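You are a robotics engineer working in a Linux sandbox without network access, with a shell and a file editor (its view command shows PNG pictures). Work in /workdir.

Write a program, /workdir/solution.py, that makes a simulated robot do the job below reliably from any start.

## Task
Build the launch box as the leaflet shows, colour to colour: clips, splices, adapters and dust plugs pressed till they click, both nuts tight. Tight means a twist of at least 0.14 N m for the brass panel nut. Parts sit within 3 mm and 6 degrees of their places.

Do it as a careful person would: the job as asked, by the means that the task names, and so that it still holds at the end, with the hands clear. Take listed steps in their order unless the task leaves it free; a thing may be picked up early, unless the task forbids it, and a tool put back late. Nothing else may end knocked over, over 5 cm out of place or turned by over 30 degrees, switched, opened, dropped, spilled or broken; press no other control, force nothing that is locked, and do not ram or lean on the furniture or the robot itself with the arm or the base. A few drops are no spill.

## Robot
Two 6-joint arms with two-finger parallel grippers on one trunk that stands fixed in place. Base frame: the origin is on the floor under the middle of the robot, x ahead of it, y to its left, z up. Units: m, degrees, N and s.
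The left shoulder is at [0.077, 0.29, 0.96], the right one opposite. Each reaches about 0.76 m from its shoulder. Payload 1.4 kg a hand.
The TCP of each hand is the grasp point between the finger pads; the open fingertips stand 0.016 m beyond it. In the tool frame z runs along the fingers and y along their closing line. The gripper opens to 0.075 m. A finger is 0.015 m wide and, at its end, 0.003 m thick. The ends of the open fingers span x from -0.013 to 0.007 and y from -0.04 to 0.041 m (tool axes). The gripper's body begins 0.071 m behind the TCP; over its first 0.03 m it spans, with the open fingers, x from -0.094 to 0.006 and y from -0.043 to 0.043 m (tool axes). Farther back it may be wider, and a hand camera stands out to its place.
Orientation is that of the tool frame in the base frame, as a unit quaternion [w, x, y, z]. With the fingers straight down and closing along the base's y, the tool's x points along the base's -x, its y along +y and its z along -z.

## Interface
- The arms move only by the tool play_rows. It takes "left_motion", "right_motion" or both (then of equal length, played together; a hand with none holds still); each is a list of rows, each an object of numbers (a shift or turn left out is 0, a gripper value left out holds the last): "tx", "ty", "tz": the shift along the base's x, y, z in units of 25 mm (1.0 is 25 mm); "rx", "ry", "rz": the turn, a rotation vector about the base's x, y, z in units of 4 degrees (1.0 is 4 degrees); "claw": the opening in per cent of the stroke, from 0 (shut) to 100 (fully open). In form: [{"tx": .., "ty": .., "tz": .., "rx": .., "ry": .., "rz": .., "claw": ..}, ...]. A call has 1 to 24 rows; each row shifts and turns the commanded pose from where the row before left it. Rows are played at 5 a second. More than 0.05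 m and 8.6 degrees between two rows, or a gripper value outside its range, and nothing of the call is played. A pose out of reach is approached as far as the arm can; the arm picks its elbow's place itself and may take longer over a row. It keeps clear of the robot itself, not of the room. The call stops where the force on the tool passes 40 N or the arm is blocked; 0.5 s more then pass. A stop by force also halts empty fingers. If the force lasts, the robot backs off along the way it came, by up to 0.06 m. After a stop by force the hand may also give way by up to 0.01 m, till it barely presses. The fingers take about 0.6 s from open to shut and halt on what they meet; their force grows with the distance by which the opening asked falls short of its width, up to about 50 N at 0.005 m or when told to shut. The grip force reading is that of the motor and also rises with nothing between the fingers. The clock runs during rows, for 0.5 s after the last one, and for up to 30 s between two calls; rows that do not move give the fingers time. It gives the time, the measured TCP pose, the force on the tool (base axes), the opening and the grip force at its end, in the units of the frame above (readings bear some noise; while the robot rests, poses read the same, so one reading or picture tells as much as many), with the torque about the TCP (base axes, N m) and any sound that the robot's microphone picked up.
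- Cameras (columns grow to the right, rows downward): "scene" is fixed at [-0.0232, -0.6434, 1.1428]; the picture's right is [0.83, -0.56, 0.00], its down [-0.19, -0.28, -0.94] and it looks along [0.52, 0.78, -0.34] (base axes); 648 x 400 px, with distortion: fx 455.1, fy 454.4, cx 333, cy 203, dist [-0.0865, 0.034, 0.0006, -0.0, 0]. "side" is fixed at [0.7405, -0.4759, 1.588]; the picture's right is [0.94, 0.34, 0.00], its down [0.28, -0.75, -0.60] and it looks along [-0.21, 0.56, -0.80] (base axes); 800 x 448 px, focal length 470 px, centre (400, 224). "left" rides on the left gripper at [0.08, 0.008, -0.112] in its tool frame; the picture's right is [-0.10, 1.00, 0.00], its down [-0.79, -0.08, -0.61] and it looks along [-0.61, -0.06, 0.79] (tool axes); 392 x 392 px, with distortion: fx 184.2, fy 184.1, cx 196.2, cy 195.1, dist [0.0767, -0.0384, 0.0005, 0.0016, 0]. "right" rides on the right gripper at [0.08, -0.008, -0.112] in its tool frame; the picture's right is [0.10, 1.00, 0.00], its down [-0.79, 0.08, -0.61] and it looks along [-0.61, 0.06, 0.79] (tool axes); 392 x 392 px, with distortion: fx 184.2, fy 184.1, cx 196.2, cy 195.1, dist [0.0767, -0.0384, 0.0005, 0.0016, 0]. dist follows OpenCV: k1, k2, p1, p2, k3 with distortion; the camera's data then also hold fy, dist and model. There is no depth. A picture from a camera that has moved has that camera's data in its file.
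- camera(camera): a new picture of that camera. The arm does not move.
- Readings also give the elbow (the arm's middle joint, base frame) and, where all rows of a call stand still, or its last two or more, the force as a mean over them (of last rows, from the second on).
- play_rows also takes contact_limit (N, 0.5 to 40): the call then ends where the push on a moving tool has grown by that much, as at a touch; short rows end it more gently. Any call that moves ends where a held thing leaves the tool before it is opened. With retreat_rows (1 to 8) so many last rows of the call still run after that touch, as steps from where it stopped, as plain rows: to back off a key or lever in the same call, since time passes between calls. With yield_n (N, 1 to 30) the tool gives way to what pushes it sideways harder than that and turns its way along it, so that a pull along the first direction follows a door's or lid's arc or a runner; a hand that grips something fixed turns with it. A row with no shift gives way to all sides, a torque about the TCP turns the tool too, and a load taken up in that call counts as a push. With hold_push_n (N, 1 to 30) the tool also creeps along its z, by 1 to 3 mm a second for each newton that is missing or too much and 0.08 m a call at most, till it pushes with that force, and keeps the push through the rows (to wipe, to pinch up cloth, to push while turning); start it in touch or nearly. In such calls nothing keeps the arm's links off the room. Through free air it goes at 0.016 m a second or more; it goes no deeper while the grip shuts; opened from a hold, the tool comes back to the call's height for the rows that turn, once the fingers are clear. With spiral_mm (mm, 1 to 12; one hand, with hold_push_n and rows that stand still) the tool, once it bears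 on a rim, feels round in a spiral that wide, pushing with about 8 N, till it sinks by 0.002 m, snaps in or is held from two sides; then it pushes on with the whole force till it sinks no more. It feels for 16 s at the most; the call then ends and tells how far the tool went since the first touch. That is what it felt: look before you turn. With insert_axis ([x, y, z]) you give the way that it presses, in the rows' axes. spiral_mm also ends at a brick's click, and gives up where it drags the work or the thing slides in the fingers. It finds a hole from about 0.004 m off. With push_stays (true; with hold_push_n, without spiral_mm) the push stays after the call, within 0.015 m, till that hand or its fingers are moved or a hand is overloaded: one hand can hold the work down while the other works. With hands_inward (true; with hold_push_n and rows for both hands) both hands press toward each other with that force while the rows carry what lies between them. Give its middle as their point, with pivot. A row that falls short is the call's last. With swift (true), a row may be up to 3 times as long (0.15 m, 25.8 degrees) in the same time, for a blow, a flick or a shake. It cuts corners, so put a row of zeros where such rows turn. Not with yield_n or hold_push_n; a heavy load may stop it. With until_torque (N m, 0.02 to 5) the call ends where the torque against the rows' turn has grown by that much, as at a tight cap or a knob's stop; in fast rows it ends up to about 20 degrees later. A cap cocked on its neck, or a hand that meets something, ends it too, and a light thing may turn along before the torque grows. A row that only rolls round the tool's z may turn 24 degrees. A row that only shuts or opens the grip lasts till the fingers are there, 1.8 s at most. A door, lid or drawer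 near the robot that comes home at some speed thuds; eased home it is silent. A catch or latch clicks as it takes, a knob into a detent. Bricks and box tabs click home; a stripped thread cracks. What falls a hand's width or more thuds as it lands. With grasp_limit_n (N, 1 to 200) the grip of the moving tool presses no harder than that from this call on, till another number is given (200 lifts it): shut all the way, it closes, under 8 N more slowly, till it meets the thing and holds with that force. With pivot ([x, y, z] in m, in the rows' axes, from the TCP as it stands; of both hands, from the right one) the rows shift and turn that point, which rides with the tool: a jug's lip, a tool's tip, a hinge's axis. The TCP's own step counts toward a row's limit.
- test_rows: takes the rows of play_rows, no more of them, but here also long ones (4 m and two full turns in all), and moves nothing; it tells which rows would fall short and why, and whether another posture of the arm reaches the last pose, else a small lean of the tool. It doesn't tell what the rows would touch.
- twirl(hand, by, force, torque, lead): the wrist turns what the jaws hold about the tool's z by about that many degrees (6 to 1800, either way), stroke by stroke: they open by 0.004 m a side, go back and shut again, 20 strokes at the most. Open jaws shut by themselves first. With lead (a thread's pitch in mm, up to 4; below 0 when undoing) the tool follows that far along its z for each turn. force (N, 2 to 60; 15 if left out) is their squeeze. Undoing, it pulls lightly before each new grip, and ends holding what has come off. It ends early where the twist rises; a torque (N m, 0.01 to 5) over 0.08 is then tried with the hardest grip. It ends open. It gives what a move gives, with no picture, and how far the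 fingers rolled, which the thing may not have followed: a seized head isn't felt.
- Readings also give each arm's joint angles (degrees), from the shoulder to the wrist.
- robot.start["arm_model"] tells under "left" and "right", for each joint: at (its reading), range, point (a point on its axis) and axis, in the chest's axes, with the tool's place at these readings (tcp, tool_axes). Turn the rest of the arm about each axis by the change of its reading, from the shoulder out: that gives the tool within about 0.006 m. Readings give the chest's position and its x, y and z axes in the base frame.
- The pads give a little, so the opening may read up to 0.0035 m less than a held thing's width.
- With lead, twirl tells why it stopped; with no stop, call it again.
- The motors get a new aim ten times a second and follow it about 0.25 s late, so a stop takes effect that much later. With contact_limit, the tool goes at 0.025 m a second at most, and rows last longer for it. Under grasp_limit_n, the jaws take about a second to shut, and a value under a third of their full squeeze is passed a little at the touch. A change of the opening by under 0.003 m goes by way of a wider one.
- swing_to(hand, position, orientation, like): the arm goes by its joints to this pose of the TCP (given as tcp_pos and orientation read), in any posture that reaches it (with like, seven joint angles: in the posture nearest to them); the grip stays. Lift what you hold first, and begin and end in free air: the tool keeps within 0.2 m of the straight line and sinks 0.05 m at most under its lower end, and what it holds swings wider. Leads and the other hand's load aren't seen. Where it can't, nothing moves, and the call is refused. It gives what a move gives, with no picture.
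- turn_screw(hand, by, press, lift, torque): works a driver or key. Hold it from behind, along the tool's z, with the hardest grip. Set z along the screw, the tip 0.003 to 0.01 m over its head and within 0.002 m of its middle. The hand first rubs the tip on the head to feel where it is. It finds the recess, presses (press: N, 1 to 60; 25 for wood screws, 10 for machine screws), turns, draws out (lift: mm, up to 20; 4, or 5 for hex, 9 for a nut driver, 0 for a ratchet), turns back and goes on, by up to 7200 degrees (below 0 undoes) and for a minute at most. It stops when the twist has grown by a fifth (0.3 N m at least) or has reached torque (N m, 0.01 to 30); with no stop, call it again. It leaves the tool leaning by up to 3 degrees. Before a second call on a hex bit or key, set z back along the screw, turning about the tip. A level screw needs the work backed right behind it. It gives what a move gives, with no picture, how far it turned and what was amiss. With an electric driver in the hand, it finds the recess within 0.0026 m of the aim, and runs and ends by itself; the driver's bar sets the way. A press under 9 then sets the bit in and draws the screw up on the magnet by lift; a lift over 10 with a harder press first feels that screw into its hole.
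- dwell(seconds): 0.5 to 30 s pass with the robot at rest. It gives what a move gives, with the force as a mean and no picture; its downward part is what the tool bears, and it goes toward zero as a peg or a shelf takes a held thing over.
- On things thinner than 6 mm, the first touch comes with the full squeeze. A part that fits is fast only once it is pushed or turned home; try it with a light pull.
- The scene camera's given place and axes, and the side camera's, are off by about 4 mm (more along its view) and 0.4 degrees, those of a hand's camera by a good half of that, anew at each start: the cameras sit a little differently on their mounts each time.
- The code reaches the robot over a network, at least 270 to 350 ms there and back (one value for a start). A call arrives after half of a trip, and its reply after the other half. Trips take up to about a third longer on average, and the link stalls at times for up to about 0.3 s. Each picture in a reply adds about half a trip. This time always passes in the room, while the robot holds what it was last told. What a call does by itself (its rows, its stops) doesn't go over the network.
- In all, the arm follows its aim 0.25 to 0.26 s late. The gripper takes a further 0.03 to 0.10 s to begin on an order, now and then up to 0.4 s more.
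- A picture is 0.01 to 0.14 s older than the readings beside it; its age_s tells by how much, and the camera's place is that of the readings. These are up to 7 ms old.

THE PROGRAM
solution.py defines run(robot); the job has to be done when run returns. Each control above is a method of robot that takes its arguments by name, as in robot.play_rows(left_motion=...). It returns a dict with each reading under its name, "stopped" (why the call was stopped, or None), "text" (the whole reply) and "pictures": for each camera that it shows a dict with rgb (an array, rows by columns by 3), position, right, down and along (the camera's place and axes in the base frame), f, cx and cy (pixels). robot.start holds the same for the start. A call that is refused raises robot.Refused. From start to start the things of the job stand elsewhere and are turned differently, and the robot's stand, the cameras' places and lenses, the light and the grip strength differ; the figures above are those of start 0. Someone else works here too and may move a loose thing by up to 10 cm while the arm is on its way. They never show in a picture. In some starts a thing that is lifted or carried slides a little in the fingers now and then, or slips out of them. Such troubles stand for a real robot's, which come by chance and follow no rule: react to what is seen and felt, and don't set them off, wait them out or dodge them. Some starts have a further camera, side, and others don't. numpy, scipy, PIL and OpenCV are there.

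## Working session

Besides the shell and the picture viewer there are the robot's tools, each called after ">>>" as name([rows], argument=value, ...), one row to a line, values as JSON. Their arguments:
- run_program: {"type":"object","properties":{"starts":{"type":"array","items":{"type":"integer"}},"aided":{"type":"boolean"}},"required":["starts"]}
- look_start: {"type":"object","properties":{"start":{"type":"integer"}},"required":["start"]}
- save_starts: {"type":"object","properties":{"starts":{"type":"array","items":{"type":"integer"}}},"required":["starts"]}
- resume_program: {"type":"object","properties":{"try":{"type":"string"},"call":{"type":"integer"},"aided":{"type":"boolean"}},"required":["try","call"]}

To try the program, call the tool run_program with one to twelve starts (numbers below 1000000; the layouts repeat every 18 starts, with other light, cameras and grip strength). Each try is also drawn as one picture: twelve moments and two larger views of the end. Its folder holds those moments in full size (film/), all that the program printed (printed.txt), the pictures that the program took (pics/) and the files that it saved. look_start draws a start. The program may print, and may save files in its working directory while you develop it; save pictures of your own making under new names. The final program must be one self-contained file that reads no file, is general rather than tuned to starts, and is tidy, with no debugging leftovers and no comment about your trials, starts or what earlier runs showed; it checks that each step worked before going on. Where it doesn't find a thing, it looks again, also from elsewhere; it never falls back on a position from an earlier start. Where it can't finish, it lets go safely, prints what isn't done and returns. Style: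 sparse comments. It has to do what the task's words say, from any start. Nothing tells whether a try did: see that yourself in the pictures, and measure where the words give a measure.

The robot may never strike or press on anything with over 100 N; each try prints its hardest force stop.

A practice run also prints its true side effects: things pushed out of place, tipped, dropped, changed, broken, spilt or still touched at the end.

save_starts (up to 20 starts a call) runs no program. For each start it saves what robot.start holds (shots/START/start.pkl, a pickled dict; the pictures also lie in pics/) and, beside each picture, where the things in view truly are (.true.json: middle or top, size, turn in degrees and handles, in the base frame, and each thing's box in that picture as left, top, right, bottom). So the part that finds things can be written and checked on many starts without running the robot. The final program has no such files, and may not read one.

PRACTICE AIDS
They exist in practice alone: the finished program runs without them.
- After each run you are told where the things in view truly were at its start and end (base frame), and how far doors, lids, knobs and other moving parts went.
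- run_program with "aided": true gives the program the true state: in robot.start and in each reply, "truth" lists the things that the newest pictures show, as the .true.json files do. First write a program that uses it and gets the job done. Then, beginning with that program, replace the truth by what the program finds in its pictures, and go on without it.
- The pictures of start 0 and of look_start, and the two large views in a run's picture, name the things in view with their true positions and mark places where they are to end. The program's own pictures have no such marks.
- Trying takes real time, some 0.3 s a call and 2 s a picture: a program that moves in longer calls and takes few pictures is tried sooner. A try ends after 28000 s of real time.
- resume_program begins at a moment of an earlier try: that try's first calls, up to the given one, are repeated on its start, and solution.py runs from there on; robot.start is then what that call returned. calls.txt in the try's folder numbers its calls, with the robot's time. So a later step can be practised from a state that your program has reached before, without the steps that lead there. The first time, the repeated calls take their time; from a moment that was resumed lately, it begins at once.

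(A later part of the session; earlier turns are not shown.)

```bash
cd /workdir; wc -l src/*.py; cat src/a_geom.py; cat src/c_arm.py
```

```text
   189 src/a_geom.py
   468 src/b_vision.py
   364 src/c_arm.py
   416 src/d_world.py
   352 src/e_plan.py
   610 src/g_job.py
  2399 total
"""Builds the launch box: spools, hub clips, splices, panel, nuts, adapters, dust plugs.

The arms calibrate themselves on the case, bring it within upright reach and then fit each part
with an upright hand, aimed by what the hand camera sees of both the part and its seat.
"""
import contextlib
import itertools
from collections import namedtuple

import cv2
import numpy as np
from scipy.spatial import ConvexHull
from scipy.spatial.transform import Rotation

rad = np.radians
norm = np.linalg.norm
MM = 1e-3
UP = np.array([0.0, 0.0, 1.0])
TABLE = 0.74
SIGN = {'left': -1, 'right': 1}


# ---------------------------------------------------------------- geometry

def rot_x(a):
    c, s = np.cos(a), np.sin(a)
    return np.array([[1, 0, 0], [0, c, -s], [0, s, c]])


def rot_y(a):
    c, s = np.cos(a), np.sin(a)
    return np.array([[c, 0, s], [0, 1, 0], [-s, 0, c]])


def rot_z(a):
    c, s = np.cos(a), np.sin(a)
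    return np.array([[c, -s, 0], [s, c, 0], [0, 0, 1]])


def rot(v):
    return cv2.Rodrigues(np.array(v, float))[0]


def rotvec(R):
    return Rotation.from_matrix(R).as_rotvec()


def unit(v):
    return v / (norm(v, axis=-1, keepdims=True) + 1e-12)


def wrap(a, period=2 * np.pi):
    return (a + period / 2) % period - period / 2


def pose(R=None, p=(0, 0, 0)):
    T = np.eye(4)
    T[:3, 3] = p
    if R is not None:
        T[:3, :3] = R
    return T


def flat(x, y, yaw, z=TABLE):
    return pose(rot_z(yaw), (x, y, z))


def inv(T):
    return pose(T[:3, :3].T, -T[:3, :3].T @ T[:3, 3])


def apply(T, X):
    return np.asarray(X) @ T[:3, :3].T + T[:3, 3]


def twist(v):
    return pose(rot(v[3:]), v[:3])


def untwist(T):
    return np.r_[T[:3, 3], rotvec(T[:3, :3])]


def shifted(T, d):
    return pose(T[:3, :3], T[:3, 3] + d)


def turned(T, v, about):
    """T turned by the rotation vector v about a point, both in T's parent frame."""
    return pose(rot(v) @ T[:3, :3], about + rot(v) @ (T[:3, 3] - about))


def yaw_of(T):
    return np.arctan2(T[1, 0], T[0, 0])


def bearing(v):
    return np.arctan2(v[1], v[0])


def tilt_of(T):
    return np.arccos(np.clip(T[2, 2], -1, 1))


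def aligning(a, b):
    """The least rotation vector that takes direction a to b."""
    c = np.cross(a, b)
    return unit(c) * np.arctan2(norm(c), np.dot(a, b))


def jacobian(f, x, step):
    y = f(x)
    return y, np.column_stack([(f(x + e * step) - y) / step for e in np.eye(len(x))])


# ---------------------------------------------------------------- kinematics

TOOL = np.array([0.044, 0.0, 0.1663])
UPPER, FORE, FORE_RISE, WRIST = 0.264, 0.245, 0.06, 0.0739
Q_LOW, Q_HIGH = rad([-110, -40, 19, -88, -88, -118]), rad([110, 118, 170, 88, 88, 118])


def shoulder(side):
    return np.array([0.06, -0.3 * SIGN[side], 0.96])


def chain(side, q):
    """Points on the joint axes, the axes, and the tool's pose."""
    A = rot_z(q[0])
    p0 = shoulder(side)
    p1 = p0 + 0.02 * A[:, 0]
    p2 = p1 + A @ rot_y(q[1]) @ [0, 0, UPPER]
    p3 = p2 + A @ rot_y(q[1] + q[2]) @ [-FORE_RISE, 0, FORE]
    L = A @ rot_y(q[1] + q[2] + q[3])
    p4 = p3 + WRIST * L[:, 2]
    R = L @ rot_x(q[4]) @ rot_z(q[5])
    axes = np.array([UP, A[:, 1], A[:, 1], A[:, 1], L[:, 0], R[:, 2]])
    return np.array([p0, p1, p2, p3, p4, p4]), axes, pose(R, p4 + R @ TOOL)


def forward(side, q):
    return chain(side, q)[2]


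def inverse(side, T):
    R = T[:3, :3]
    w = T[:3, 3] - R @ TOOL - shoulder(side)
    q1 = np.arctan2(w[1], w[0])
    M = rot_z(-q1) @ R
    q5 = -np.arcsin(np.clip(M[1, 2], -1, 1))
    pitch = np.arctan2(M[0, 2], M[2, 2]) % (2 * np.pi)
    q6 = yaw_of((rot_y(pitch) @ rot_x(q5)).T @ M)
    r = np.hypot(w[0], w[1]) - 0.02 - WRIST * np.sin(pitch)
    u = w[2] - WRIST * np.cos(pitch)
    fore = np.hypot(FORE, FORE_RISE)
    c = (r * r + u * u - UPPER ** 2 - fore ** 2) / (2 * UPPER * fore)
    if abs(c) > 1:
        return None
    bend = np.arccos(c)
    q2 = np.arctan2(r, u) - np.arctan2(fore * np.sin(bend), UPPER + fore * c)
    q3 = bend + np.arctan2(FORE_RISE, FORE)
    return np.array([q1, q2, q3, pitch - q2 - q3, q5, q6])


def slack(q):
    """Degrees to the nearest joint limit."""
    return -90.0 if q is None else np.degrees(min((q - Q_LOW).min(), (Q_HIGH - q).min()))


def tool_jacobian(side, q):
    points, axes, T = chain(side, q)
    return np.vstack([np.cross(axes, T[:3, 3] - points).T, axes.T])


def gravity(side, q):
    """Rough torque of the arm's weight on each joint."""
    p, axes, T = chain(side, q)
    centres = np.array([p[0], (p[1] + p[2]) / 2, (p[2] + p[3]) / 2, (p[3] + p[4]) / 2,
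                        p[4] + 0.03 * T[:3, 2], p[4] + 0.085 * T[:3, 2]])
    mass = np.array([0, 1.47, 0.98, 0.47, 0.4, 0.7])
    arm = np.cumsum((mass[:, None] * centres)[::-1], 0)[::-1] - np.cumsum(mass[::-1])[::-1, None] * p
    return 9.81 * (axes[:, 1] * arm[:, 0] - axes[:, 0] * arm[:, 1])


def downward(yaw, pitch=0.0):
    """Fingers down, camera behind them as seen along yaw; pitch swings the fingertips ahead."""
    return rot_z(yaw) @ rot_y(-pitch) @ np.diag([-1.0, 1.0, -1.0])


# ---------------------------------------------------------------- arms

STROKE = 0.075
TIP = 0.0155
CHEST = np.array([0.06, 0.0, 0.96])
BACKLASH = rad([0.17, 0.04, 0, 0, 0.05, 0.03])
FRICTION = rad([0.26, 0.85, 0.55, 0.42, 0.35, 0.45])
READY = rad([0, 22, 85, 70, 0, 0])
STIFFNESS = np.array([150, 150, 150, 13, 13, 11])
SCATTER = rad([0.025, 0.09, 0.11, 0.07, 0.07, 0.03])


# Along a finger in the tool's frame: z, the x of its flared edge, its thickness (mm).
FINGER = np.array([(15.5, -5, 2), (0, -19, 4.5), (-20, -37, 11), (-40, -57, 21), (-50, -72, 27), (-58, -96, 33)])


def finger_points(width):
    out = []
    for z in np.r_[15.5:-1:-3.1, -4:-60:-6]:
        back, thick = (np.interp(-z, -FINGER[:, 0], FINGER[:, i]) for i in (1, 2))
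        out += [(x, y, z) for x in np.linspace(back, 6, 4 + int(-back / 9)) for y in (0, thick)]
    one = np.array(out) * MM + [0, width / 2, 0]
    return np.r_[one, one * [1, -1, 1]]


def hand_pieces(width):
    """The corners of the convex pieces that the hand's own camera sees of it."""
    rings = [np.array([(x, width / MM / 2 + y, z) for x in (back, 6) for y in (0, thick)]) for z, back, thick in FINGER]
    body = np.array(list(itertools.product((-96, 8), (-52, 52), (-56, -100))))
    return [np.r_[a, b] * [1, e, 1] * MM for a, b in zip(rings, rings[1:]) for e in (-1, 1)] + [body * MM]


def body_points():
    body = itertools.product(np.linspace(-96, 8, 7), np.linspace(-46, 46, 7), (-66, -100))
    camera = [(x + 12 * np.cos(a), y, z + 12 * np.sin(a)) for x, z in ((80, -112), (89, -123), (60, -125), (35, -130))
              for y in (-24, -8, 8, 24) for a in np.arange(-1, 4) * np.pi / 6]
    wrist = itertools.product((-80, -8), (-36, 0, 36), (-130, -170))
    return np.array([*body, *camera, *wrist]) * MM


BODY = body_points()
FINGER_PAIR = finger_points(0.0)


def hand_points(width):
    side = np.repeat([1, -1], len(FINGER_PAIR) // 2)[:, None] * [0, width / 2, 0]
    return np.r_[FINGER_PAIR + side, BODY]


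class Trouble(Exception):
    """A step went wrong in a way that looking again may mend."""


class Rig:
    """Kalman filter over the trunk's lean, each arm's errors and the places of case and panel."""
    SLOT = {'left': np.r_[0:27, 54:57], 'right': np.r_[27:57], 'case': np.r_[57:60], 'panel': np.r_[60:63]}

    def __init__(self):
        # Per joint: offset, flex under gravity, play under gravity; then the camera's mount and the arm's base.
        mean = np.r_[rad([0] * 6 + [0, .05, .04, .2, .15, 0] + [0, 0, 0, .07, .08, 0] + [0] * 6), 0, 0, -4 * MM]
        spread = np.r_[rad([.5, .7, .8, 2.3, 1.3, 2.3, 0, .025, .07, .1, .2, 0, 0, 0, 0, .07, .04, .05]),
                       [2.2 * MM] * 3, rad([.25] * 3), 7 * MM, 4 * MM, 3 * MM]
        self.x = np.r_[mean, mean, 0, -0.015, 0, np.zeros(6)]
        self.P = np.diag(np.r_[spread, spread, 0.004, 0.006, 0.006, np.ones(6)] ** 2)

    def place(self, name):
        return flat(*self.x[self.SLOT[name]])

    def reset(self, name, T, shift=0.03, turn=0.2):
        i = self.SLOT[name]
        self.x[i] = T[0, 3], T[1, 3], yaw_of(T)
        self.P[i], self.P[:, i] = 0, 0
        self.P[i, i] = np.array([shift, shift, turn]) ** 2

    def update(self, view, name, M, information):
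        """Takes in a sighting M of case or panel; False if it does not fit what is known."""
        arm = view.arm
        i = np.r_[self.SLOT[arm.side], self.SLOT[name]]

        def misfit(v):
            camera = arm.tool_at(view.q, view.lash, v) @ twist(v[33:]) @ arm.mount(v)
            return untwist(inv(flat(*v[30:33])) @ camera @ M)

        x = self.x
        for _ in range(2):
            r, J = jacobian(misfit, np.r_[x[i], np.zeros(6)], 1e-5)
            noise = J[:, 33:] * np.repeat([0.4 * MM, rad(0.11)], 3)
            H = np.zeros((6, len(x)))
            H[:, i] = J[:, :33]
            S = H @ self.P @ H.T + noise @ noise.T + 4 * np.linalg.inv(information)
            gain = self.P @ H.T @ np.linalg.inv(S)
            surprise = r + H @ (self.x - x)
            x = self.x - gain @ surprise
        if surprise @ np.linalg.solve(S, surprise) > 40:
            return False
        self.x, self.P = x, self.P - gain @ S @ gain.T
        return True


def between(A, B, s):
    return pose(rot(s * rotvec(B[:3, :3] @ A[:3, :3].T)) @ A[:3, :3], A[:3, 3] + s * (B[:3, 3] - A[:3, 3]))


def gap(A, B):
    """Shift and turn from A to B in the base's axes."""
    return np.r_[B[:3, 3] - A[:3, 3], rotvec(B[:3, :3] @ A[:3, :3].T)]


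def apart(A, B, shift, degrees):
    return norm(gap(A, B) / np.repeat([shift, rad(degrees)], 3))


class Arm:
    """q holds the joints as read, aim the joints as commanded, tool the true pose of the TCP."""
    WEIGHT = np.array([1 / MM, 1 / MM, 0.6 / MM, 1 / rad(1.6), 1 / rad(1.6), 1 / rad(1.0)])

    def __init__(self, robot, side, rig):
        self.robot, self.side, self.rig = robot, side, rig
        self.base = shoulder(side)
        self.lash = np.zeros(6)
        self.stiction = FRICTION[:, None] * [-1, 1] - rad([0, 0.2, 0, 0.05, 0, 0])[:, None]
        self.load, self.weight, self.held_width = None, 0.0, 0.0
        self.clicks, self.clear = 0, True
        self.q = None
        self.read(robot.start)
        self.aim = self.q
        self.camera = inv(forward(side, self.q)) @ View(robot.start['pictures'][side]).T

    def read(self, reply):
        j, e = reply[self.side + '_joint angles'], SIGN[self.side]
        w, *xyz = reply[self.side + '_orientation']
        q = self.fused(rad([e * j[0], j[1], j[3], j[4], e * (j[5] - 90), e * j[6]]),
                       pose(Rotation.from_quat([*xyz, w]).as_matrix(), reply[self.side + '_tcp_pos']), rad(0.04))
        if self.q is not None:
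            self.lash = np.clip(self.lash - (q - self.q), -BACKLASH, BACKLASH)
        self.q, self.reply = q, reply
        self.width = reply[self.side + '_grip_width']
        self.force = np.array(reply[self.side + '_force'])
        self.clicks += 'snap' in reply['text']

    def call(self, control, **arguments):
        self.clear = False
        try:
            self.read(getattr(self.robot, control)(**arguments))
        except self.robot.Refused as refusal:
            raise Trouble(f'{control} was refused: {refusal}')

    @property
    def lag(self):
        """How far each joint's command must lead, backward and forward, to move it."""
        if not self.weight:
            return self.stiction
        return self.stiction + (self.levers(self.load.local)[2] * self.weight / STIFFNESS)[:, None]

    def fused(self, q, T, turn):
        """Joint angles that agree best with their rounded readings and with the tool's pose."""
        weight = 1 / np.repeat([0.07 * MM, turn], 3)
        J = tool_jacobian(self.side, q) * weight[:, None]
        return q + np.linalg.solve(J.T @ J + np.eye(6) / rad(0.04) ** 2, J.T @ (gap(forward(self.side, q), T) * weight))

    def error(self, q, lash, x=None):
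        x = self.rig.x[Rig.SLOT[self.side]] if x is None else x
        g = gravity(self.side, q)
        return x[:6] + x[6:12] * g + x[12:18] * np.tanh(g / 0.05) + lash

    def tool_at(self, q, lash, x=None):
        return self.trunk(x) @ forward(self.side, q + self.error(q, lash, x))

    def trunk(self, x=None):
        x = self.rig.x[Rig.SLOT[self.side]] if x is None else x
        return shifted(turned(np.eye(4), x[27:30], CHEST), x[24:27])

    def mount(self, x=None):
        x = self.rig.x[Rig.SLOT[self.side]] if x is None else x
        return self.camera @ twist(x[18:24])

    @property
    def tool(self):
        return self.tool_at(self.q, self.lash)

    def strain(self, T):
        """A cost for being near the joints' limits or full stretch at T."""
        q = inverse(self.side, inv(self.trunk()) @ T)
        if q is not None:
            q = q - self.rig.x[Rig.SLOT[self.side]][:6]
        if slack(q) < 2.5:
            return np.inf
        beyond = np.maximum(Q_LOW - q, q - Q_HIGH)
        return 4 * np.exp(beyond / rad([8, 8, 16, 6, 20, 8])).sum() + 8 * np.exp(beyond[2] / rad(6))

    def within_reach(self, T):
        """T, drawn in by a few millimetres if the arm does not stretch that far."""
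        inward = unit((self.base - T[:3, 3]) * [1, 1, 0])
        for short in np.arange(7) * MM:
            if self.strain(shifted(T, short * inward)) < np.inf:
                return shifted(T, short * inward)
        raise Trouble('a pose is out of reach')

    def above(self, T, height):
        """The pose from which a dip by that height ends at T."""
        q = self.solve(T)
        if q is None:
            raise Trouble('a pose is out of reach')
        return self.tool_at(q + np.eye(6)[1] * height / tool_jacobian(self.side, q)[2, 1], 0)

    def solve(self, T):
        """Joint readings that put the true TCP at T, or None."""
        q = inverse(self.side, inv(self.trunk()) @ T)
        return None if q is None else q - self.error(q - self.error(q, 0), 0)

    def play(self, stops, opening=None, pace=0.04, **options):
        """Commands a run through joint vectors, in rows no longer than pace; returns the last reply."""
        aims, turn = [self.aim], rad(18 if options.get('swift') else 8)
        for q in stops:
            q0 = aims[-1]
            poses = [forward(self.side, q0 + (q - q0) * s) for s in np.linspace(0, 1, 9)]
            steps = np.array([gap(a, b) for a, b in zip(poses, poses[1:])])
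            n = int(8 * max(norm(steps[:, :3], axis=1).max() / pace, norm(steps[:, 3:], axis=1).max() / turn)) + 1
            aims += [q0 + (q - q0) * (k + 1) / n for k in range(n)]
        for first in range(0, len(aims) - 1, 24):
            part = aims[first:first + 25]
            poses = [forward(self.side, q) for q in part]
            rows = [dict(zip(('tx', 'ty', 'tz', 'rx', 'ry', 'rz'), (gap(a, b) / np.repeat([0.025, rad(4)], 3)).tolist()))
                    for a, b in zip(poses, poses[1:])]
            if opening is not None:
                rows[0]['claw'] = float(np.clip(100 * opening / STROKE, 0, 100))
            self.call('play_rows', **{self.side + '_motion': rows}, **options)
            self.aim, reply = part[-1], self.reply
            stop = reply['stopped'] or 'out of reach' in reply['text'] and 'out of reach'
            if stop:
                self.relax()
                if 'until_torque' in options:
                    break
                raise Trouble(f'the {self.side} arm stopped: {stop}')
        return reply

    def grip(self, opening, **options):
        self.play([self.aim], opening, **options)

    def push(self, force):
        self.call('play_rows', **{self.side + '_motion': [{}] * 10}, hold_push_n=force)

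    def sweep(self, stops, opening=None, pace=0.04):
        self.play(stops, opening, pace, **({} if self.load else {'swift': True}))
        for _ in range(3):
            if abs(self.aim - self.q).max() > rad(2.5):
                self.call('dwell', seconds=0.5)
        self.lash = -BACKLASH * np.tanh((self.aim - self.q) / rad(0.1))

    def swing(self, aim):
        """Sets the joints' aims exactly, which rows do not."""
        aim, e = np.clip(aim, Q_LOW + rad(0.3), Q_HIGH - rad(0.3)), SIGN[self.side]
        T, a = forward(self.side, aim), np.degrees(aim).tolist()
        *xyz, w = Rotation.from_matrix(T[:3, :3]).as_quat().tolist()
        self.call('swing_to', hand=self.side, position=T[:3, 3].tolist(), orientation=[w, *xyz],
                  like=[e * a[0], a[1], 0.0, a[2], a[3], 90 + e * a[4], e * a[5]])
        self.aim = self.q if self.reply['stopped'] else aim

    def relax(self):
        """Commands the arm to where it is, so that no joint is about to slip."""
        self.swing(self.q + self.lag.mean(1))

    def levers(self, grip=np.eye(4)):
        points, axes, T = chain(self.side, self.q + self.error(self.q, 0))
        return np.vstack([np.cross(axes, (T @ grip)[:3, 3] - points).T, axes.T])

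    def correction(self, goal, grip=np.eye(4), weight=WEIGHT, joints=range(6), later=()):
        """The joint turns that gain more than their stick and slip would cost, and the present miss.

        Joints in later are left for a later move but count as free."""
        J, e = self.levers(grip) * weight[:, None], gap(self.tool @ grip, goal) * weight
        scatter = (norm(J, axis=0) * SCATTER) ** 2
        options = []
        for n in range(len(joints) + 1):
            for free in map(list, itertools.combinations(joints, n)):
                dq = np.zeros(6)
                dq[free + list(later)] = np.linalg.lstsq(J[:, free + list(later)], e, rcond=1e-4)[0]
                rest = e - J @ dq
                beyond = np.maximum(Q_LOW - self.q - dq, self.q + dq - Q_HIGH) + rad(1.5)
                dq[list(later)] = 0
                options.append((rest @ rest + scatter[free].sum() + 1e4 * (beyond[free] > 0).sum(), dq, rest))
        return min(options, key=lambda o: o[0])[1], options[0][2] / weight

    def lead(self, way):
        return way * np.maximum(way * np.where(way > 0, self.lag[:, 1], self.lag[:, 0]), way * (self.aim - self.q))

    def learn(self, way, before):
        trail = self.aim - self.q - (self.lag - self.stiction)[:, 0]
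        for j in np.flatnonzero(way * (self.q - before) > rad(0.05)):
            seen = way[j] * np.clip(way[j] * trail[j], 0.2 * FRICTION[j], 1.8 * FRICTION[j])
            self.stiction[j, int(way[j] > 0)] += 0.3 * (seen - self.stiction[j, int(way[j] > 0)])

    def nudge(self, dq, free_air=True):
        """Turns joints by dq, allowing for friction and backlash; the others keep their aim."""
        way, before = np.sign(dq), self.q
        self.swing(np.where(way, self.q + dq + self.lash + way * BACKLASH + self.lead(way), self.aim))
        if free_air:
            self.learn(way, before)

    def dip(self, depth, grip=np.eye(4), free_air=False):
        """Lowers or lifts by the shoulder alone, along an arc that is known beforehand."""
        self.nudge(np.eye(6)[1] * -depth / self.levers(grip)[2, 1], free_air)

    def glide(self, goal, pace=0.012, free_air=True, start=None):
        """A straight move, as far as the arm reaches, in which each joint's command leads by its friction."""
        start, before = self.tool if start is None else start, self.q
        d = gap(start, goal)
        n = int(max(norm(d[:3]) / pace, norm(d[3:]) / rad(300 * pace))) + 1
        q, aims, lag = before, [], self.lag
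        way = np.sign(self.correction(goal)[0]) if norm(d[:3]) < 0.03 else np.ones(6)
        free = way != 0
        for k in range(n):
            T, last = between(start, goal, (k + 1) / n), q
            for _ in range(4):
                J = tool_jacobian(self.side, q) * self.WEIGHT[:, None] * free
                e = gap(self.tool_at(q, np.where(free, -BACKLASH * way, self.lash)), T) * self.WEIGHT
                step = np.linalg.lstsq(J, e, rcond=1e-4)[0]
                q = np.clip(q + step / max(1, abs(step).max() / 0.1), Q_LOW + rad(1), Q_HIGH - rad(1))
                way = np.where(q > last, 1, -1) * free
            if norm(gap(self.tool_at(q, 0), T) * self.WEIGHT) > 6:
                break
            lead = np.where(way > 0, lag[:, 1], lag[:, 0])
            if k == 0:
                aims.append(np.where(free, before + 0.8 * lead, self.aim))
            aims.append(np.where(free, np.clip(q + lead, Q_LOW, Q_HIGH), self.aim))
        self.play(aims or [self.aim])
        if free_air:
            self.learn(way, before)

    def roll(self, start, angle, about, **options):
        """Turns the tool from the pose start about an upright axis."""
        steps = np.linspace(0, angle, int(abs(angle) / rad(14 if options.get('swift') else 6)) + 2)
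        path = [self.solve(turned(start, UP * a, about)) for a in steps]
        if any(q is None for q in path):
            raise Trouble('no room to turn the wrist')
        path = np.array(path) + (self.q - path[0]) * np.linspace(1, 0, len(path))[:, None] ** 4
        way = np.tanh(np.gradient(path, axis=0) / rad(0.05))
        return self.play(path + self.lag.mean(1) + way * (0.4 * np.ptp(self.lag, axis=1) + BACKLASH), **options)

    def settle(self, goal, grip=np.eye(4), weight=WEIGHT, tolerance=1.0, tries=5, **joints):
        """Nudges until the weighted miss is within tolerance; returns that miss."""
        for left in range(tries, -1, -1):
            dq, miss = self.correction(goal, grip, weight, **joints)
            if not left or norm(miss * weight) < tolerance or not dq.any():
                return miss
            self.nudge(dq)

    def look(self):
        """A picture taken with the arm at rest."""
        for _ in range(5):
            view, before = View(self.robot.camera(camera=self.side)['pictures'][self.side]), self.q
            view.q = self.q = self.fused(self.q, view.T @ inv(self.camera), rad(0.02))
            if apart(forward(self.side, before) @ self.camera, view.T, 0.6 * MM, 0.3) < 1:
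                break
            self.call('dwell', seconds=0.5)
        view.arm, view.lash, view.width = self, self.lash, self.width
        self.locate(view)
        return view

    def locate(self, view):
        view.tool = self.tool_at(view.q, view.lash)
        view.T = view.tool @ self.mount()
        view.fingers = view.covered([apply(view.tool, X) for X in hand_pieces(view.width + 1.5 * MM)])
        view.hand = view.hidden = grown(view.fingers, 3)
```

```bash
cd /workdir; cat src/g_job.py | head -420
```

```text
# ---------------------------------------------------------------- the job

NEWTONS = dict(case=6.0, panel=2.0)
CLOSE_UP, OVERVIEW = (0.18, 0.22, 0.27, 0.32), (0.28, 0.32)
POISE = 7 * MM
FINE = dict(joints=(0, 3, 4, 5), later=(1,))


def tolerances(shift, tilt, yaw):
    return 1 / np.r_[[shift * MM] * 3, rad([tilt, tilt, yaw])]


class Job:
    """The left arm fits all parts; the right one brings those that lie out of its reach."""

    def __init__(self, robot):
        self.rig, self.bench = Rig(), Bench()
        self.left, self.right = Arm(robot, 'left', self.rig), Arm(robot, 'right', self.rig)
        self.active, self.fitted, self.unsure = None, {}, False
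        self.rng = np.random.default_rng(0)

    # ------------------------------------------------------------ moving about and looking

    def park(self, arm):
        rest = READY - FREE[0] * SIGN[arm.side] * rad(50)
        arm.sweep(route(self.bench, arm, arm.tool_at(rest, 0), STROKE), STROKE)

    def travel(self, arm, goal, opening=None):
        if self.active is not arm:
            self.park(self.left if arm is self.right else self.right)
            self.active = arm
        stops = route(self.bench, arm, goal, max(arm.width, opening or 0))
        sag = (arm.lag - arm.stiction)[:, 0]
        arm.sweep([q + sag for q in stops], opening, 0.03 if arm.load else 0.045)

    def look_at(self, arm, target, distances=CLOSE_UP, unlike=None):
        for T in viewpoints(self.bench, arm, target, distances, unlike):
            self.travel(arm, T, STROKE)
            return arm.look()
        return None

    def arms_for(self, X):
        return sorted((self.left, self.right), key=lambda a: norm(X - a.base) - 0.1 * (a is self.left and norm(X - a.base) < 0.62))

    def scan(self, arm):
        """Views that between them show the arm's side of the table twice."""
        X = CELLS[::4, ::4].reshape(-1, 3)
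        X = X[(abs(X[:, 0] - 0.52) < 0.23) & (abs(X[:, 1] - 0.13) < 0.55) & (SIGN[arm.side] * (X[:, 1] - 0.04) < 0)]
        need, near = np.full(len(X), 2), np.exp(-(norm(X[:, None] - X, axis=2) / 0.1) ** 2)
        for _ in range(14):
            gain = (need > 0) * (near @ np.maximum(need, 0))
            if gain.max() < 5:
                return
            target = X[np.argmax(gain * self.rng.uniform(0.8, 1, len(X)) / (0.5 + norm(X - arm.tool[:3, 3], axis=1)))]
            view = self.look_at(arm, target, OVERVIEW)
            need[norm(X - target, axis=1) < 0.03] = 0
            if view:
                yield view
                eye, view.hidden = view.T[:3, 3], grown(view.hand, 10)
                need -= view.shows(view.pixel(X), 12) & (norm(X - eye, axis=1) < 0.38) & self.bench.open_to(eye, X, 0.02)

    def calibrate(self, arm, count):
        views, taken = [], 0
        for _ in range(3):
            for T in calibration_poses(arm, self.bench.case.centre, max(count - taken, 2), self.rng):
                self.travel(arm, T, STROKE)
                views.append(arm.look())
                taken += self.bench.calibrate(views[-1])
            if taken >= count - 1:
                return views
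        raise Trouble(f'the {arm.side} hand does not see the case well')

    def survey(self):
        bench, views = self.bench, []
        for arm in (self.left, self.right):
            for view in self.scan(arm):
                bench.calibrate(view)
                views.append(view)
            if bench.case.local is not None:
                views += self.calibrate(arm, 7)
        if len(bench.frames) < 2:
            raise Trouble('the case or the panel is not to be seen')
        for view in views:
            view.arm.locate(view)
        for frame in bench.frames:
            frame.put(self.rig.place(frame.kind))
        bench.chart(views)
        for view in views:
            bench.notice(view)

    def search(self):
        """Looks over the whole table again, pausing after each view."""
        self.bench.strays = []
        for arm in sorted((self.left, self.right), key=lambda a: a is not self.active):
            for view in self.scan(arm):
                for frame in self.bench.frames[1 if self.bench.shut else 0:]:
                    self.bench.track(view, frame, least=200)
                self.bench.notice(view)
                yield view

    def locate(self, frame):
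        """Takes a good look at case or panel; returns its pose as seen."""
        tried = np.full(3, np.inf)
        for _ in itertools.chain([None], self.search(), self.search()):
            if norm(frame.centre - tried) > 0.01:
                arm, view, tried = self.arms_for(frame.centre)[0], None, frame.centre
                for _ in range(3):
                    view = self.look_at(arm, frame.centre + UP * frame.form.size[2] / 2, (0.22, 0.27, 0.32), view)
                    T = view and self.bench.track(view, frame)
                    if T is not None:
                        self.bench.notice(view)
                        return T
        raise Trouble(f'the {frame.kind} is not to be seen')

    def inspect(self, part):
        """Takes two close looks at a part and its neighbours; forgets it if it is not there."""
        bench, centre = self.bench, part.centre
        for arm in self.arms_for(centre):
            first = self.look_at(arm, centre)
            second = first and self.look_at(arm, centre, unlike=first)
            if second:
                for view in (first, second):
                    bench.notice(view)
                if part in bench.parts and bench.identify(part, [first, second]):
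                    for other in bench.loose:
                        if not other.known and other.spacing(part.centre) < part.girth + 0.035:
                            bench.identify(other, [first, second])
                    return True
                break
        if part in bench.parts:
            bench.parts.remove(part)
            if second and bench.blob_of(second, part):
                bench.strays.append((part.hue, centre))
        return False

    def find(self, step):
        bench = self.bench
        if step.kind == 'panel':
            self.locate(bench.panel)
            return bench.panel
        for searches in range(3):
            for _ in self.search() if searches else [None]:
                for _ in range(8):
                    likely = [p for p in bench.loose if p.hue == step.hue and p.doubt(step.kind) < 4 + 2 * searches]
                    if not likely:
                        break
                    part = min(likely, key=lambda p: p.doubt(step.kind) + 3 * norm(p.centre - self.left.base))
                    if self.inspect(part) and part.kind == step.kind:
                        return part
            for part in bench.loose:
                part.known &= part.hue != step.hue or not searches
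        raise Trouble(f'no loose {step.kind} of that colour is to be seen')

    # ------------------------------------------------------------ picking and placing

    def lower(self, arm, goal):
        """From poised to the goal; returns how far above it the hand has stayed."""
        if arm.q[2] < rad(80):
            arm.relax()
        arm.settle(goal, weight=tolerances(0.7, 1.5, 2), tolerance=1.3, tries=3, **FINE)
        for _ in range(3):
            height = arm.tool[2, 3] - goal[2, 3]
            if not -1.5 * MM < height < 0.9 * MM:
                arm.dip(height - 0.2 * MM)
        return arm.tool[2, 3] - goal[2, 3]

    def poise(self, arm, goal, grip=np.eye(4)):
        """Brings the hand to where a dip ends at the goal."""
        above = arm.above(goal @ inv(grip), POISE)
        arm.glide(above)
        arm.settle(above @ grip, grip, tolerances(3, 4, 6), tries=3)

    def sight(self, arm, thing):
        """Corrects a thing's pose by a new look, which must show it about where it was."""
        before, view = thing.T, arm.look()
        if thing.kind in SHAPE:
            hidden = not self.bench.in_plain_sight(view.T[:3, 3], thing.centre, 4 * MM)
            seen = hidden or self.bench.correct(view, thing) or view.steepness(thing.centre) < 0.22
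        else:
            seen = self.bench.track(view, thing, least=60) is not None
        if not seen or apart(before, thing.T, 0.012, 15) > 1:
            self.bench.notice(view)
            raise Trouble(f'the {thing.kind} is not where it was')

    def rise(self, arm, height=0.035):
        goal = shifted(arm.tool, UP * min(height, TABLE + 0.13 - arm.tool[2, 3]))
        if goal[2, 3] - arm.tool[2, 3] > 5 * MM:
            arm.glide(goal, free_air=False)
        if goal[2, 3] - arm.tool[2, 3] > 0.012:
            arm.dip(arm.tool[2, 3] - goal[2, 3])
        arm.clear = True

    def approach(self, arm, thing, tool, opening):
        """Poises the hand over a thing, looking twice on the way; returns the tool's pose, corrected."""
        relative = inv(thing.T) @ tool
        over = thing.hull[:, 2].max() + 0.018 - apply(tool, [0, 0, TIP])[2]
        hover = shifted(tool, UP * over)
        self.travel(arm, hover if arm.strain(hover) < np.inf else arm.above(tool, over), opening)
        self.sight(arm, thing)
        goal = arm.within_reach(thing.T @ relative)
        if abs(gap(arm.tool, goal)[:3] @ goal[:3, 1]) > 2.5 * MM:
            arm.glide(shifted(goal, UP * over))
        self.poise(arm, goal)
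        self.sight(arm, thing)
        return arm.within_reach(thing.T @ relative)

    def close_on(self, arm, thing, grasp):
        goal = self.approach(arm, thing, grasp.tool, grasp.opening)
        thing.failed.append(grasp.tool)
        if self.lower(arm, goal) > 3 * MM:
            raise Trouble(f'the fingers do not get down beside the {thing.kind}')
        arm.settle(goal, weight=tolerances(1.5, 90, 4), tries=1, joints=(0, 5))
        arm.relax()
        arm.grip(0, grasp_limit_n=35 if thing.kind in SHAPE else 200)
        narrowest = min(hold.width for hold in HOLDS[thing.kind]) * MM
        if arm.width < max(0.5 * narrowest, narrowest - 6 * MM):
            raise Trouble(f'the fingers have missed the {thing.kind}')
        thing.failed = []

    def take(self, arm, thing, grasp):
        self.close_on(arm, thing, grasp)
        view = arm.look()
        if thing.kind in SHAPE:
            thing.put(pinched(thing, arm.tool, grasp.grip))
            if view.steepness(thing.centre) > 0.3:
                self.bench.correct(view, thing)
        else:
            self.bench.track(view, thing, least=60, search=False)
        thing.origin, thing.local, thing.on = thing.T, inv(arm.tool) @ thing.T, arm
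        thing.taken = self.in_hand(view, thing) if thing.kind in SHAPE else None
        arm.load, arm.weight, arm.held_width = thing, NEWTONS.get(thing.kind, 0.0), arm.width
        self.rise(arm)
        self.feel(arm)

    def feel(self, arm):
        if arm.width < 0.5 * arm.held_width:
            raise Trouble(f'the {arm.load.kind} has slipped out')

    def let_go(self, arm, by):
        arm.relax()
        arm.grip(min(arm.width + by, STROKE))
        self.rise(arm)

    def release(self, arm, on=None, local=None):
        """Opens the hand and lifts it off; the load stays where it is, or in its seat on a frame."""
        thing = arm.load
        thing.local, thing.on = thing.T if on is None else local, on
        arm.load, arm.weight = None, 0.0
        self.let_go(arm, 0.008 if on else 0.012)

    def in_hand(self, view, part):
        """The held part's pose in the tool's frame as the view has it, or None."""
        kept = part.local
        seen = self.bench.refit(view, part, rise=3, turns=[] if part.form.lathed else [view.tool[:3, 1]])
        found, part.local = part.local, kept
        return found if seen else None

    def follow(self, view, part):
        """Allows for a held part's sliding in the fingers; tells whether it still sits well in them."""
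        now, middle = self.in_hand(view, part), pose(p=part.form.middle)
        if now is None or part.taken is None:
            return now is not None
        before = part.taken
        if apart(before @ middle, now @ middle, 1.8 * MM, 9) > 1:
            part.local, part.taken = now @ inv(before) @ part.local, now
        return apart(before @ middle, now @ middle, 5 * MM, 14) < 1

    def set_down(self, arm, goal):
        bench, thing = self.bench, arm.load
        tool = goal @ inv(thing.local)
        self.travel(arm, shifted(tool, UP * 0.04))
        self.feel(arm)
        bench.notice(arm.look())
        footprint = apply(goal, outline(thing))
        if any(t.spacing(footprint).min() < 4 * MM for t in bench.loose):
            raise Trouble(f'the place for the {thing.kind} is not free')
        tool = shifted(tool, UP * (TABLE - apply(tool, np.r_[apply(thing.local, thing.form.hull), FINGER_PAIR, BODY])[:, 2].min()))
        arm.glide(arm.above(tool, POISE), free_air=not arm.weight)
        if arm.weight:
            arm.weight = 0.0
            arm.glide(tool, free_air=False)
        self.lower(arm, shifted(tool, -UP * 0.7 * MM))
        self.release(arm)
        if tilt_of(thing.T) < rad(25):
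            thing.put(flat(*thing.T[:2, 3], yaw_of(thing.T)))

    def make_way(self, thing, grasp):
        """Moves a part that lies on the thing or hinders the grasp; tells whether there was one."""
        riders = [p for p in self.bench.loose if p is not thing and p.known and p.lift > thing.lift + 4 * MM
                  and clearance(p.centre[None] - UP * (p.centre[2] - TABLE - p.lift), thing, 0.01) < 6 * MM]
        other = riders[0] if riders else grasp.blocker
        if other and self.inspect(other):
            self.shift(other, aside=True, patient=False)
        return other is not None

    def shift(self, thing, aside=False, patient=True):
        """Sets a thing down where the left arm can work with it; a patient shift first clears the way."""
        bench = self.bench
        holds = [(arm, g) for arm in (self.left, self.right) for g in grasps(bench, arm, thing, 40)]
        move = transfer(bench, self.left, holds, thing, self.rng, aside)
        if patient and self.make_way(thing, move.grasp):
            return
        if thing.kind not in SHAPE:
            relative = inv(thing.T) @ move.grasp.tool
            self.clear(Thing('place', T=move.goal, form=thing.form), thing)
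            move = move._replace(grasp=move.grasp._replace(tool=thing.T @ relative))
        self.take(move.arm, thing, move.grasp)
        self.set_down(move.arm, move.goal)
        if thing.kind not in SHAPE and apply(self.locate(thing), outline(thing))[:, 2].max() > TABLE + 8 * MM:
            with bench.keeping_off(Thing('place', T=thing.T, form=thing.form)) as place:
                self.shift(thing)
            bench.notice(self.look_at(self.left, place.centre, OVERVIEW) or self.left.look())

    def clear(self, place, owner):
        bench = self.bench
        with bench.keeping_off(place):
            for _ in range(12):
                blocking = [t for t in bench.loose + [bench.panel] if t is not owner and not t.on
                            and place.spacing(apply(t.T, outline(t))).min() < 0.012]
                if not blocking:
                    return
                if blocking[0] is bench.panel:
                    self.locate(bench.panel)
                if blocking[0] is bench.panel or self.inspect(blocking[0]):
                    self.shift(blocking[0], aside=True)
        raise Trouble(f'no place can be cleared for the {owner.kind}')

    def slide_case(self):
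        """Slides the shut case back within reach by the panel's handle."""
        bench, arm, case = self.bench, self.left, self.bench.case
        spots, costs = places(bench, case, self.rng, False)
        costs += norm(spots[:, :2] - case.T[:2, 3], axis=1) / 0.01 + abs(wrap(spots[:, 2] - yaw_of(case.T))) / rad(5)
        goal = flat(*spots[costs.argmin()])
        self.clear(Thing('place', T=goal, form=CASE), case)
        self.locate(case)
        options = [(g.cost + arm.strain(goal @ inv(case.T) @ g.tool), g) for g in grasps(bench, arm, bench.panel, 20, True)]
        if not options:
            raise Trouble('the handle is out of reach')
        self.close_on(arm, bench.panel, min(options, key=lambda o: o[0])[1])
        grip = inv(arm.tool) @ case.T
        aim = goal @ inv(grip)
        for _ in range(2):
            arm.glide(aim, 0.005, False)
            aim = shifted(aim, (goal - arm.tool @ grip)[:3, 3] * [1, 1, 0])
        case.put(flat(*(arm.tool @ grip)[:2, 3], yaw_of(arm.tool @ grip)))
        self.let_go(arm, 0.012)

    def case_at_hand(self):
        seats = apply(self.bench.case.T, [s.seat[:3, 3] for s in STEPS])
        reach = norm((seats - self.left.base)[:, :2], axis=1)
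        return reach.min() > 0.325 and reach.max() < 0.465

    def bring_case(self):
        bench = self.bench
        self.locate(bench.case)
        for _ in range(4):
            if self.case_at_hand():
                return
            if bench.shut:
                self.slide_case()
            else:
                self.shift(bench.case)
            self.locate(bench.case)
        raise Trouble('the case does not get within reach')

    def prepare(self):
        """Brings the case to hand and calibrates the left arm there."""
        self.bring_case()
        for frame in self.bench.frames:
            self.rig.reset(frame.kind, frame.T)
        for view in self.calibrate(self.left, 5):
            self.bench.notice(view)

    def fetch(self, step):
        """Gets the step's part into the left hand, held so that it can go into its seat."""
        bench, arm = self.bench, self.left
        for _ in range(9):
            thing = self.find(step)
            grasp = direct(bench, arm, thing, step)
            if grasp is None:
                self.shift(thing)
            elif not self.make_way(thing, grasp):
                if thing is bench.panel:
                    self.travel(arm, shifted(bench.case.T @ step.seat @ inv(grasp.grip), UP * 0.035), STROKE)
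                    self.seat_frame(bench.case)
                return self.take(arm, thing, grasp)
        raise Trouble(f'the {step.kind} does not get within reach')

    # ------------------------------------------------------------ fitting

    def seat_frame(self, frame, view=None):
        """The pose of case or panel as the left hand sees it from where it is."""
        arm = self.left
        if arm.load is self.bench.panel:
            M, score, _ = self.bench.spot(view or arm.look(), arm.load, [3 * MM] * 3 + [rad(3)] * 3, 60, False)
            if score < 0.58:
                raise Trouble('the panel has moved in the fingers')
            arm.load.local = arm.mount() @ M
            return frame.T
        before = frame.T
        F = self.bench.track(view or arm.look(), frame, least=60)
        if F is None or apart(before, F, 0.02, 12) > 1:
            raise Trouble(f'the {frame.kind} is not where it was')
        return F

    def fit(self, step):
        """Feels for the seat with light touches, guided by the camera, and sends the part home."""
        arm, frame = self.left, getattr(self.bench, step.frame)
        thing, entry = arm.load, ENTRY[step.kind] * MM
        seat = seating(self.bench, arm, step, thing.local, arm.width)[1]
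        if seat is None:
            raise Trouble(f'the seat of the {step.kind} is out of reach')
        mouth = shifted(seat, UP * entry)
        over = max(0.02, TABLE + 0.064 - (frame.T @ mouth)[2, 3])
        self.travel(arm, shifted(frame.T @ mouth, UP * over) @ inv(thing.local))
        self.feel(arm)
        view = arm.look()
        if thing.kind in SHAPE and not self.follow(view, thing):
            raise Trouble(f'the {step.kind} has moved in the fingers')
        F = self.seat_frame(frame, view)
```

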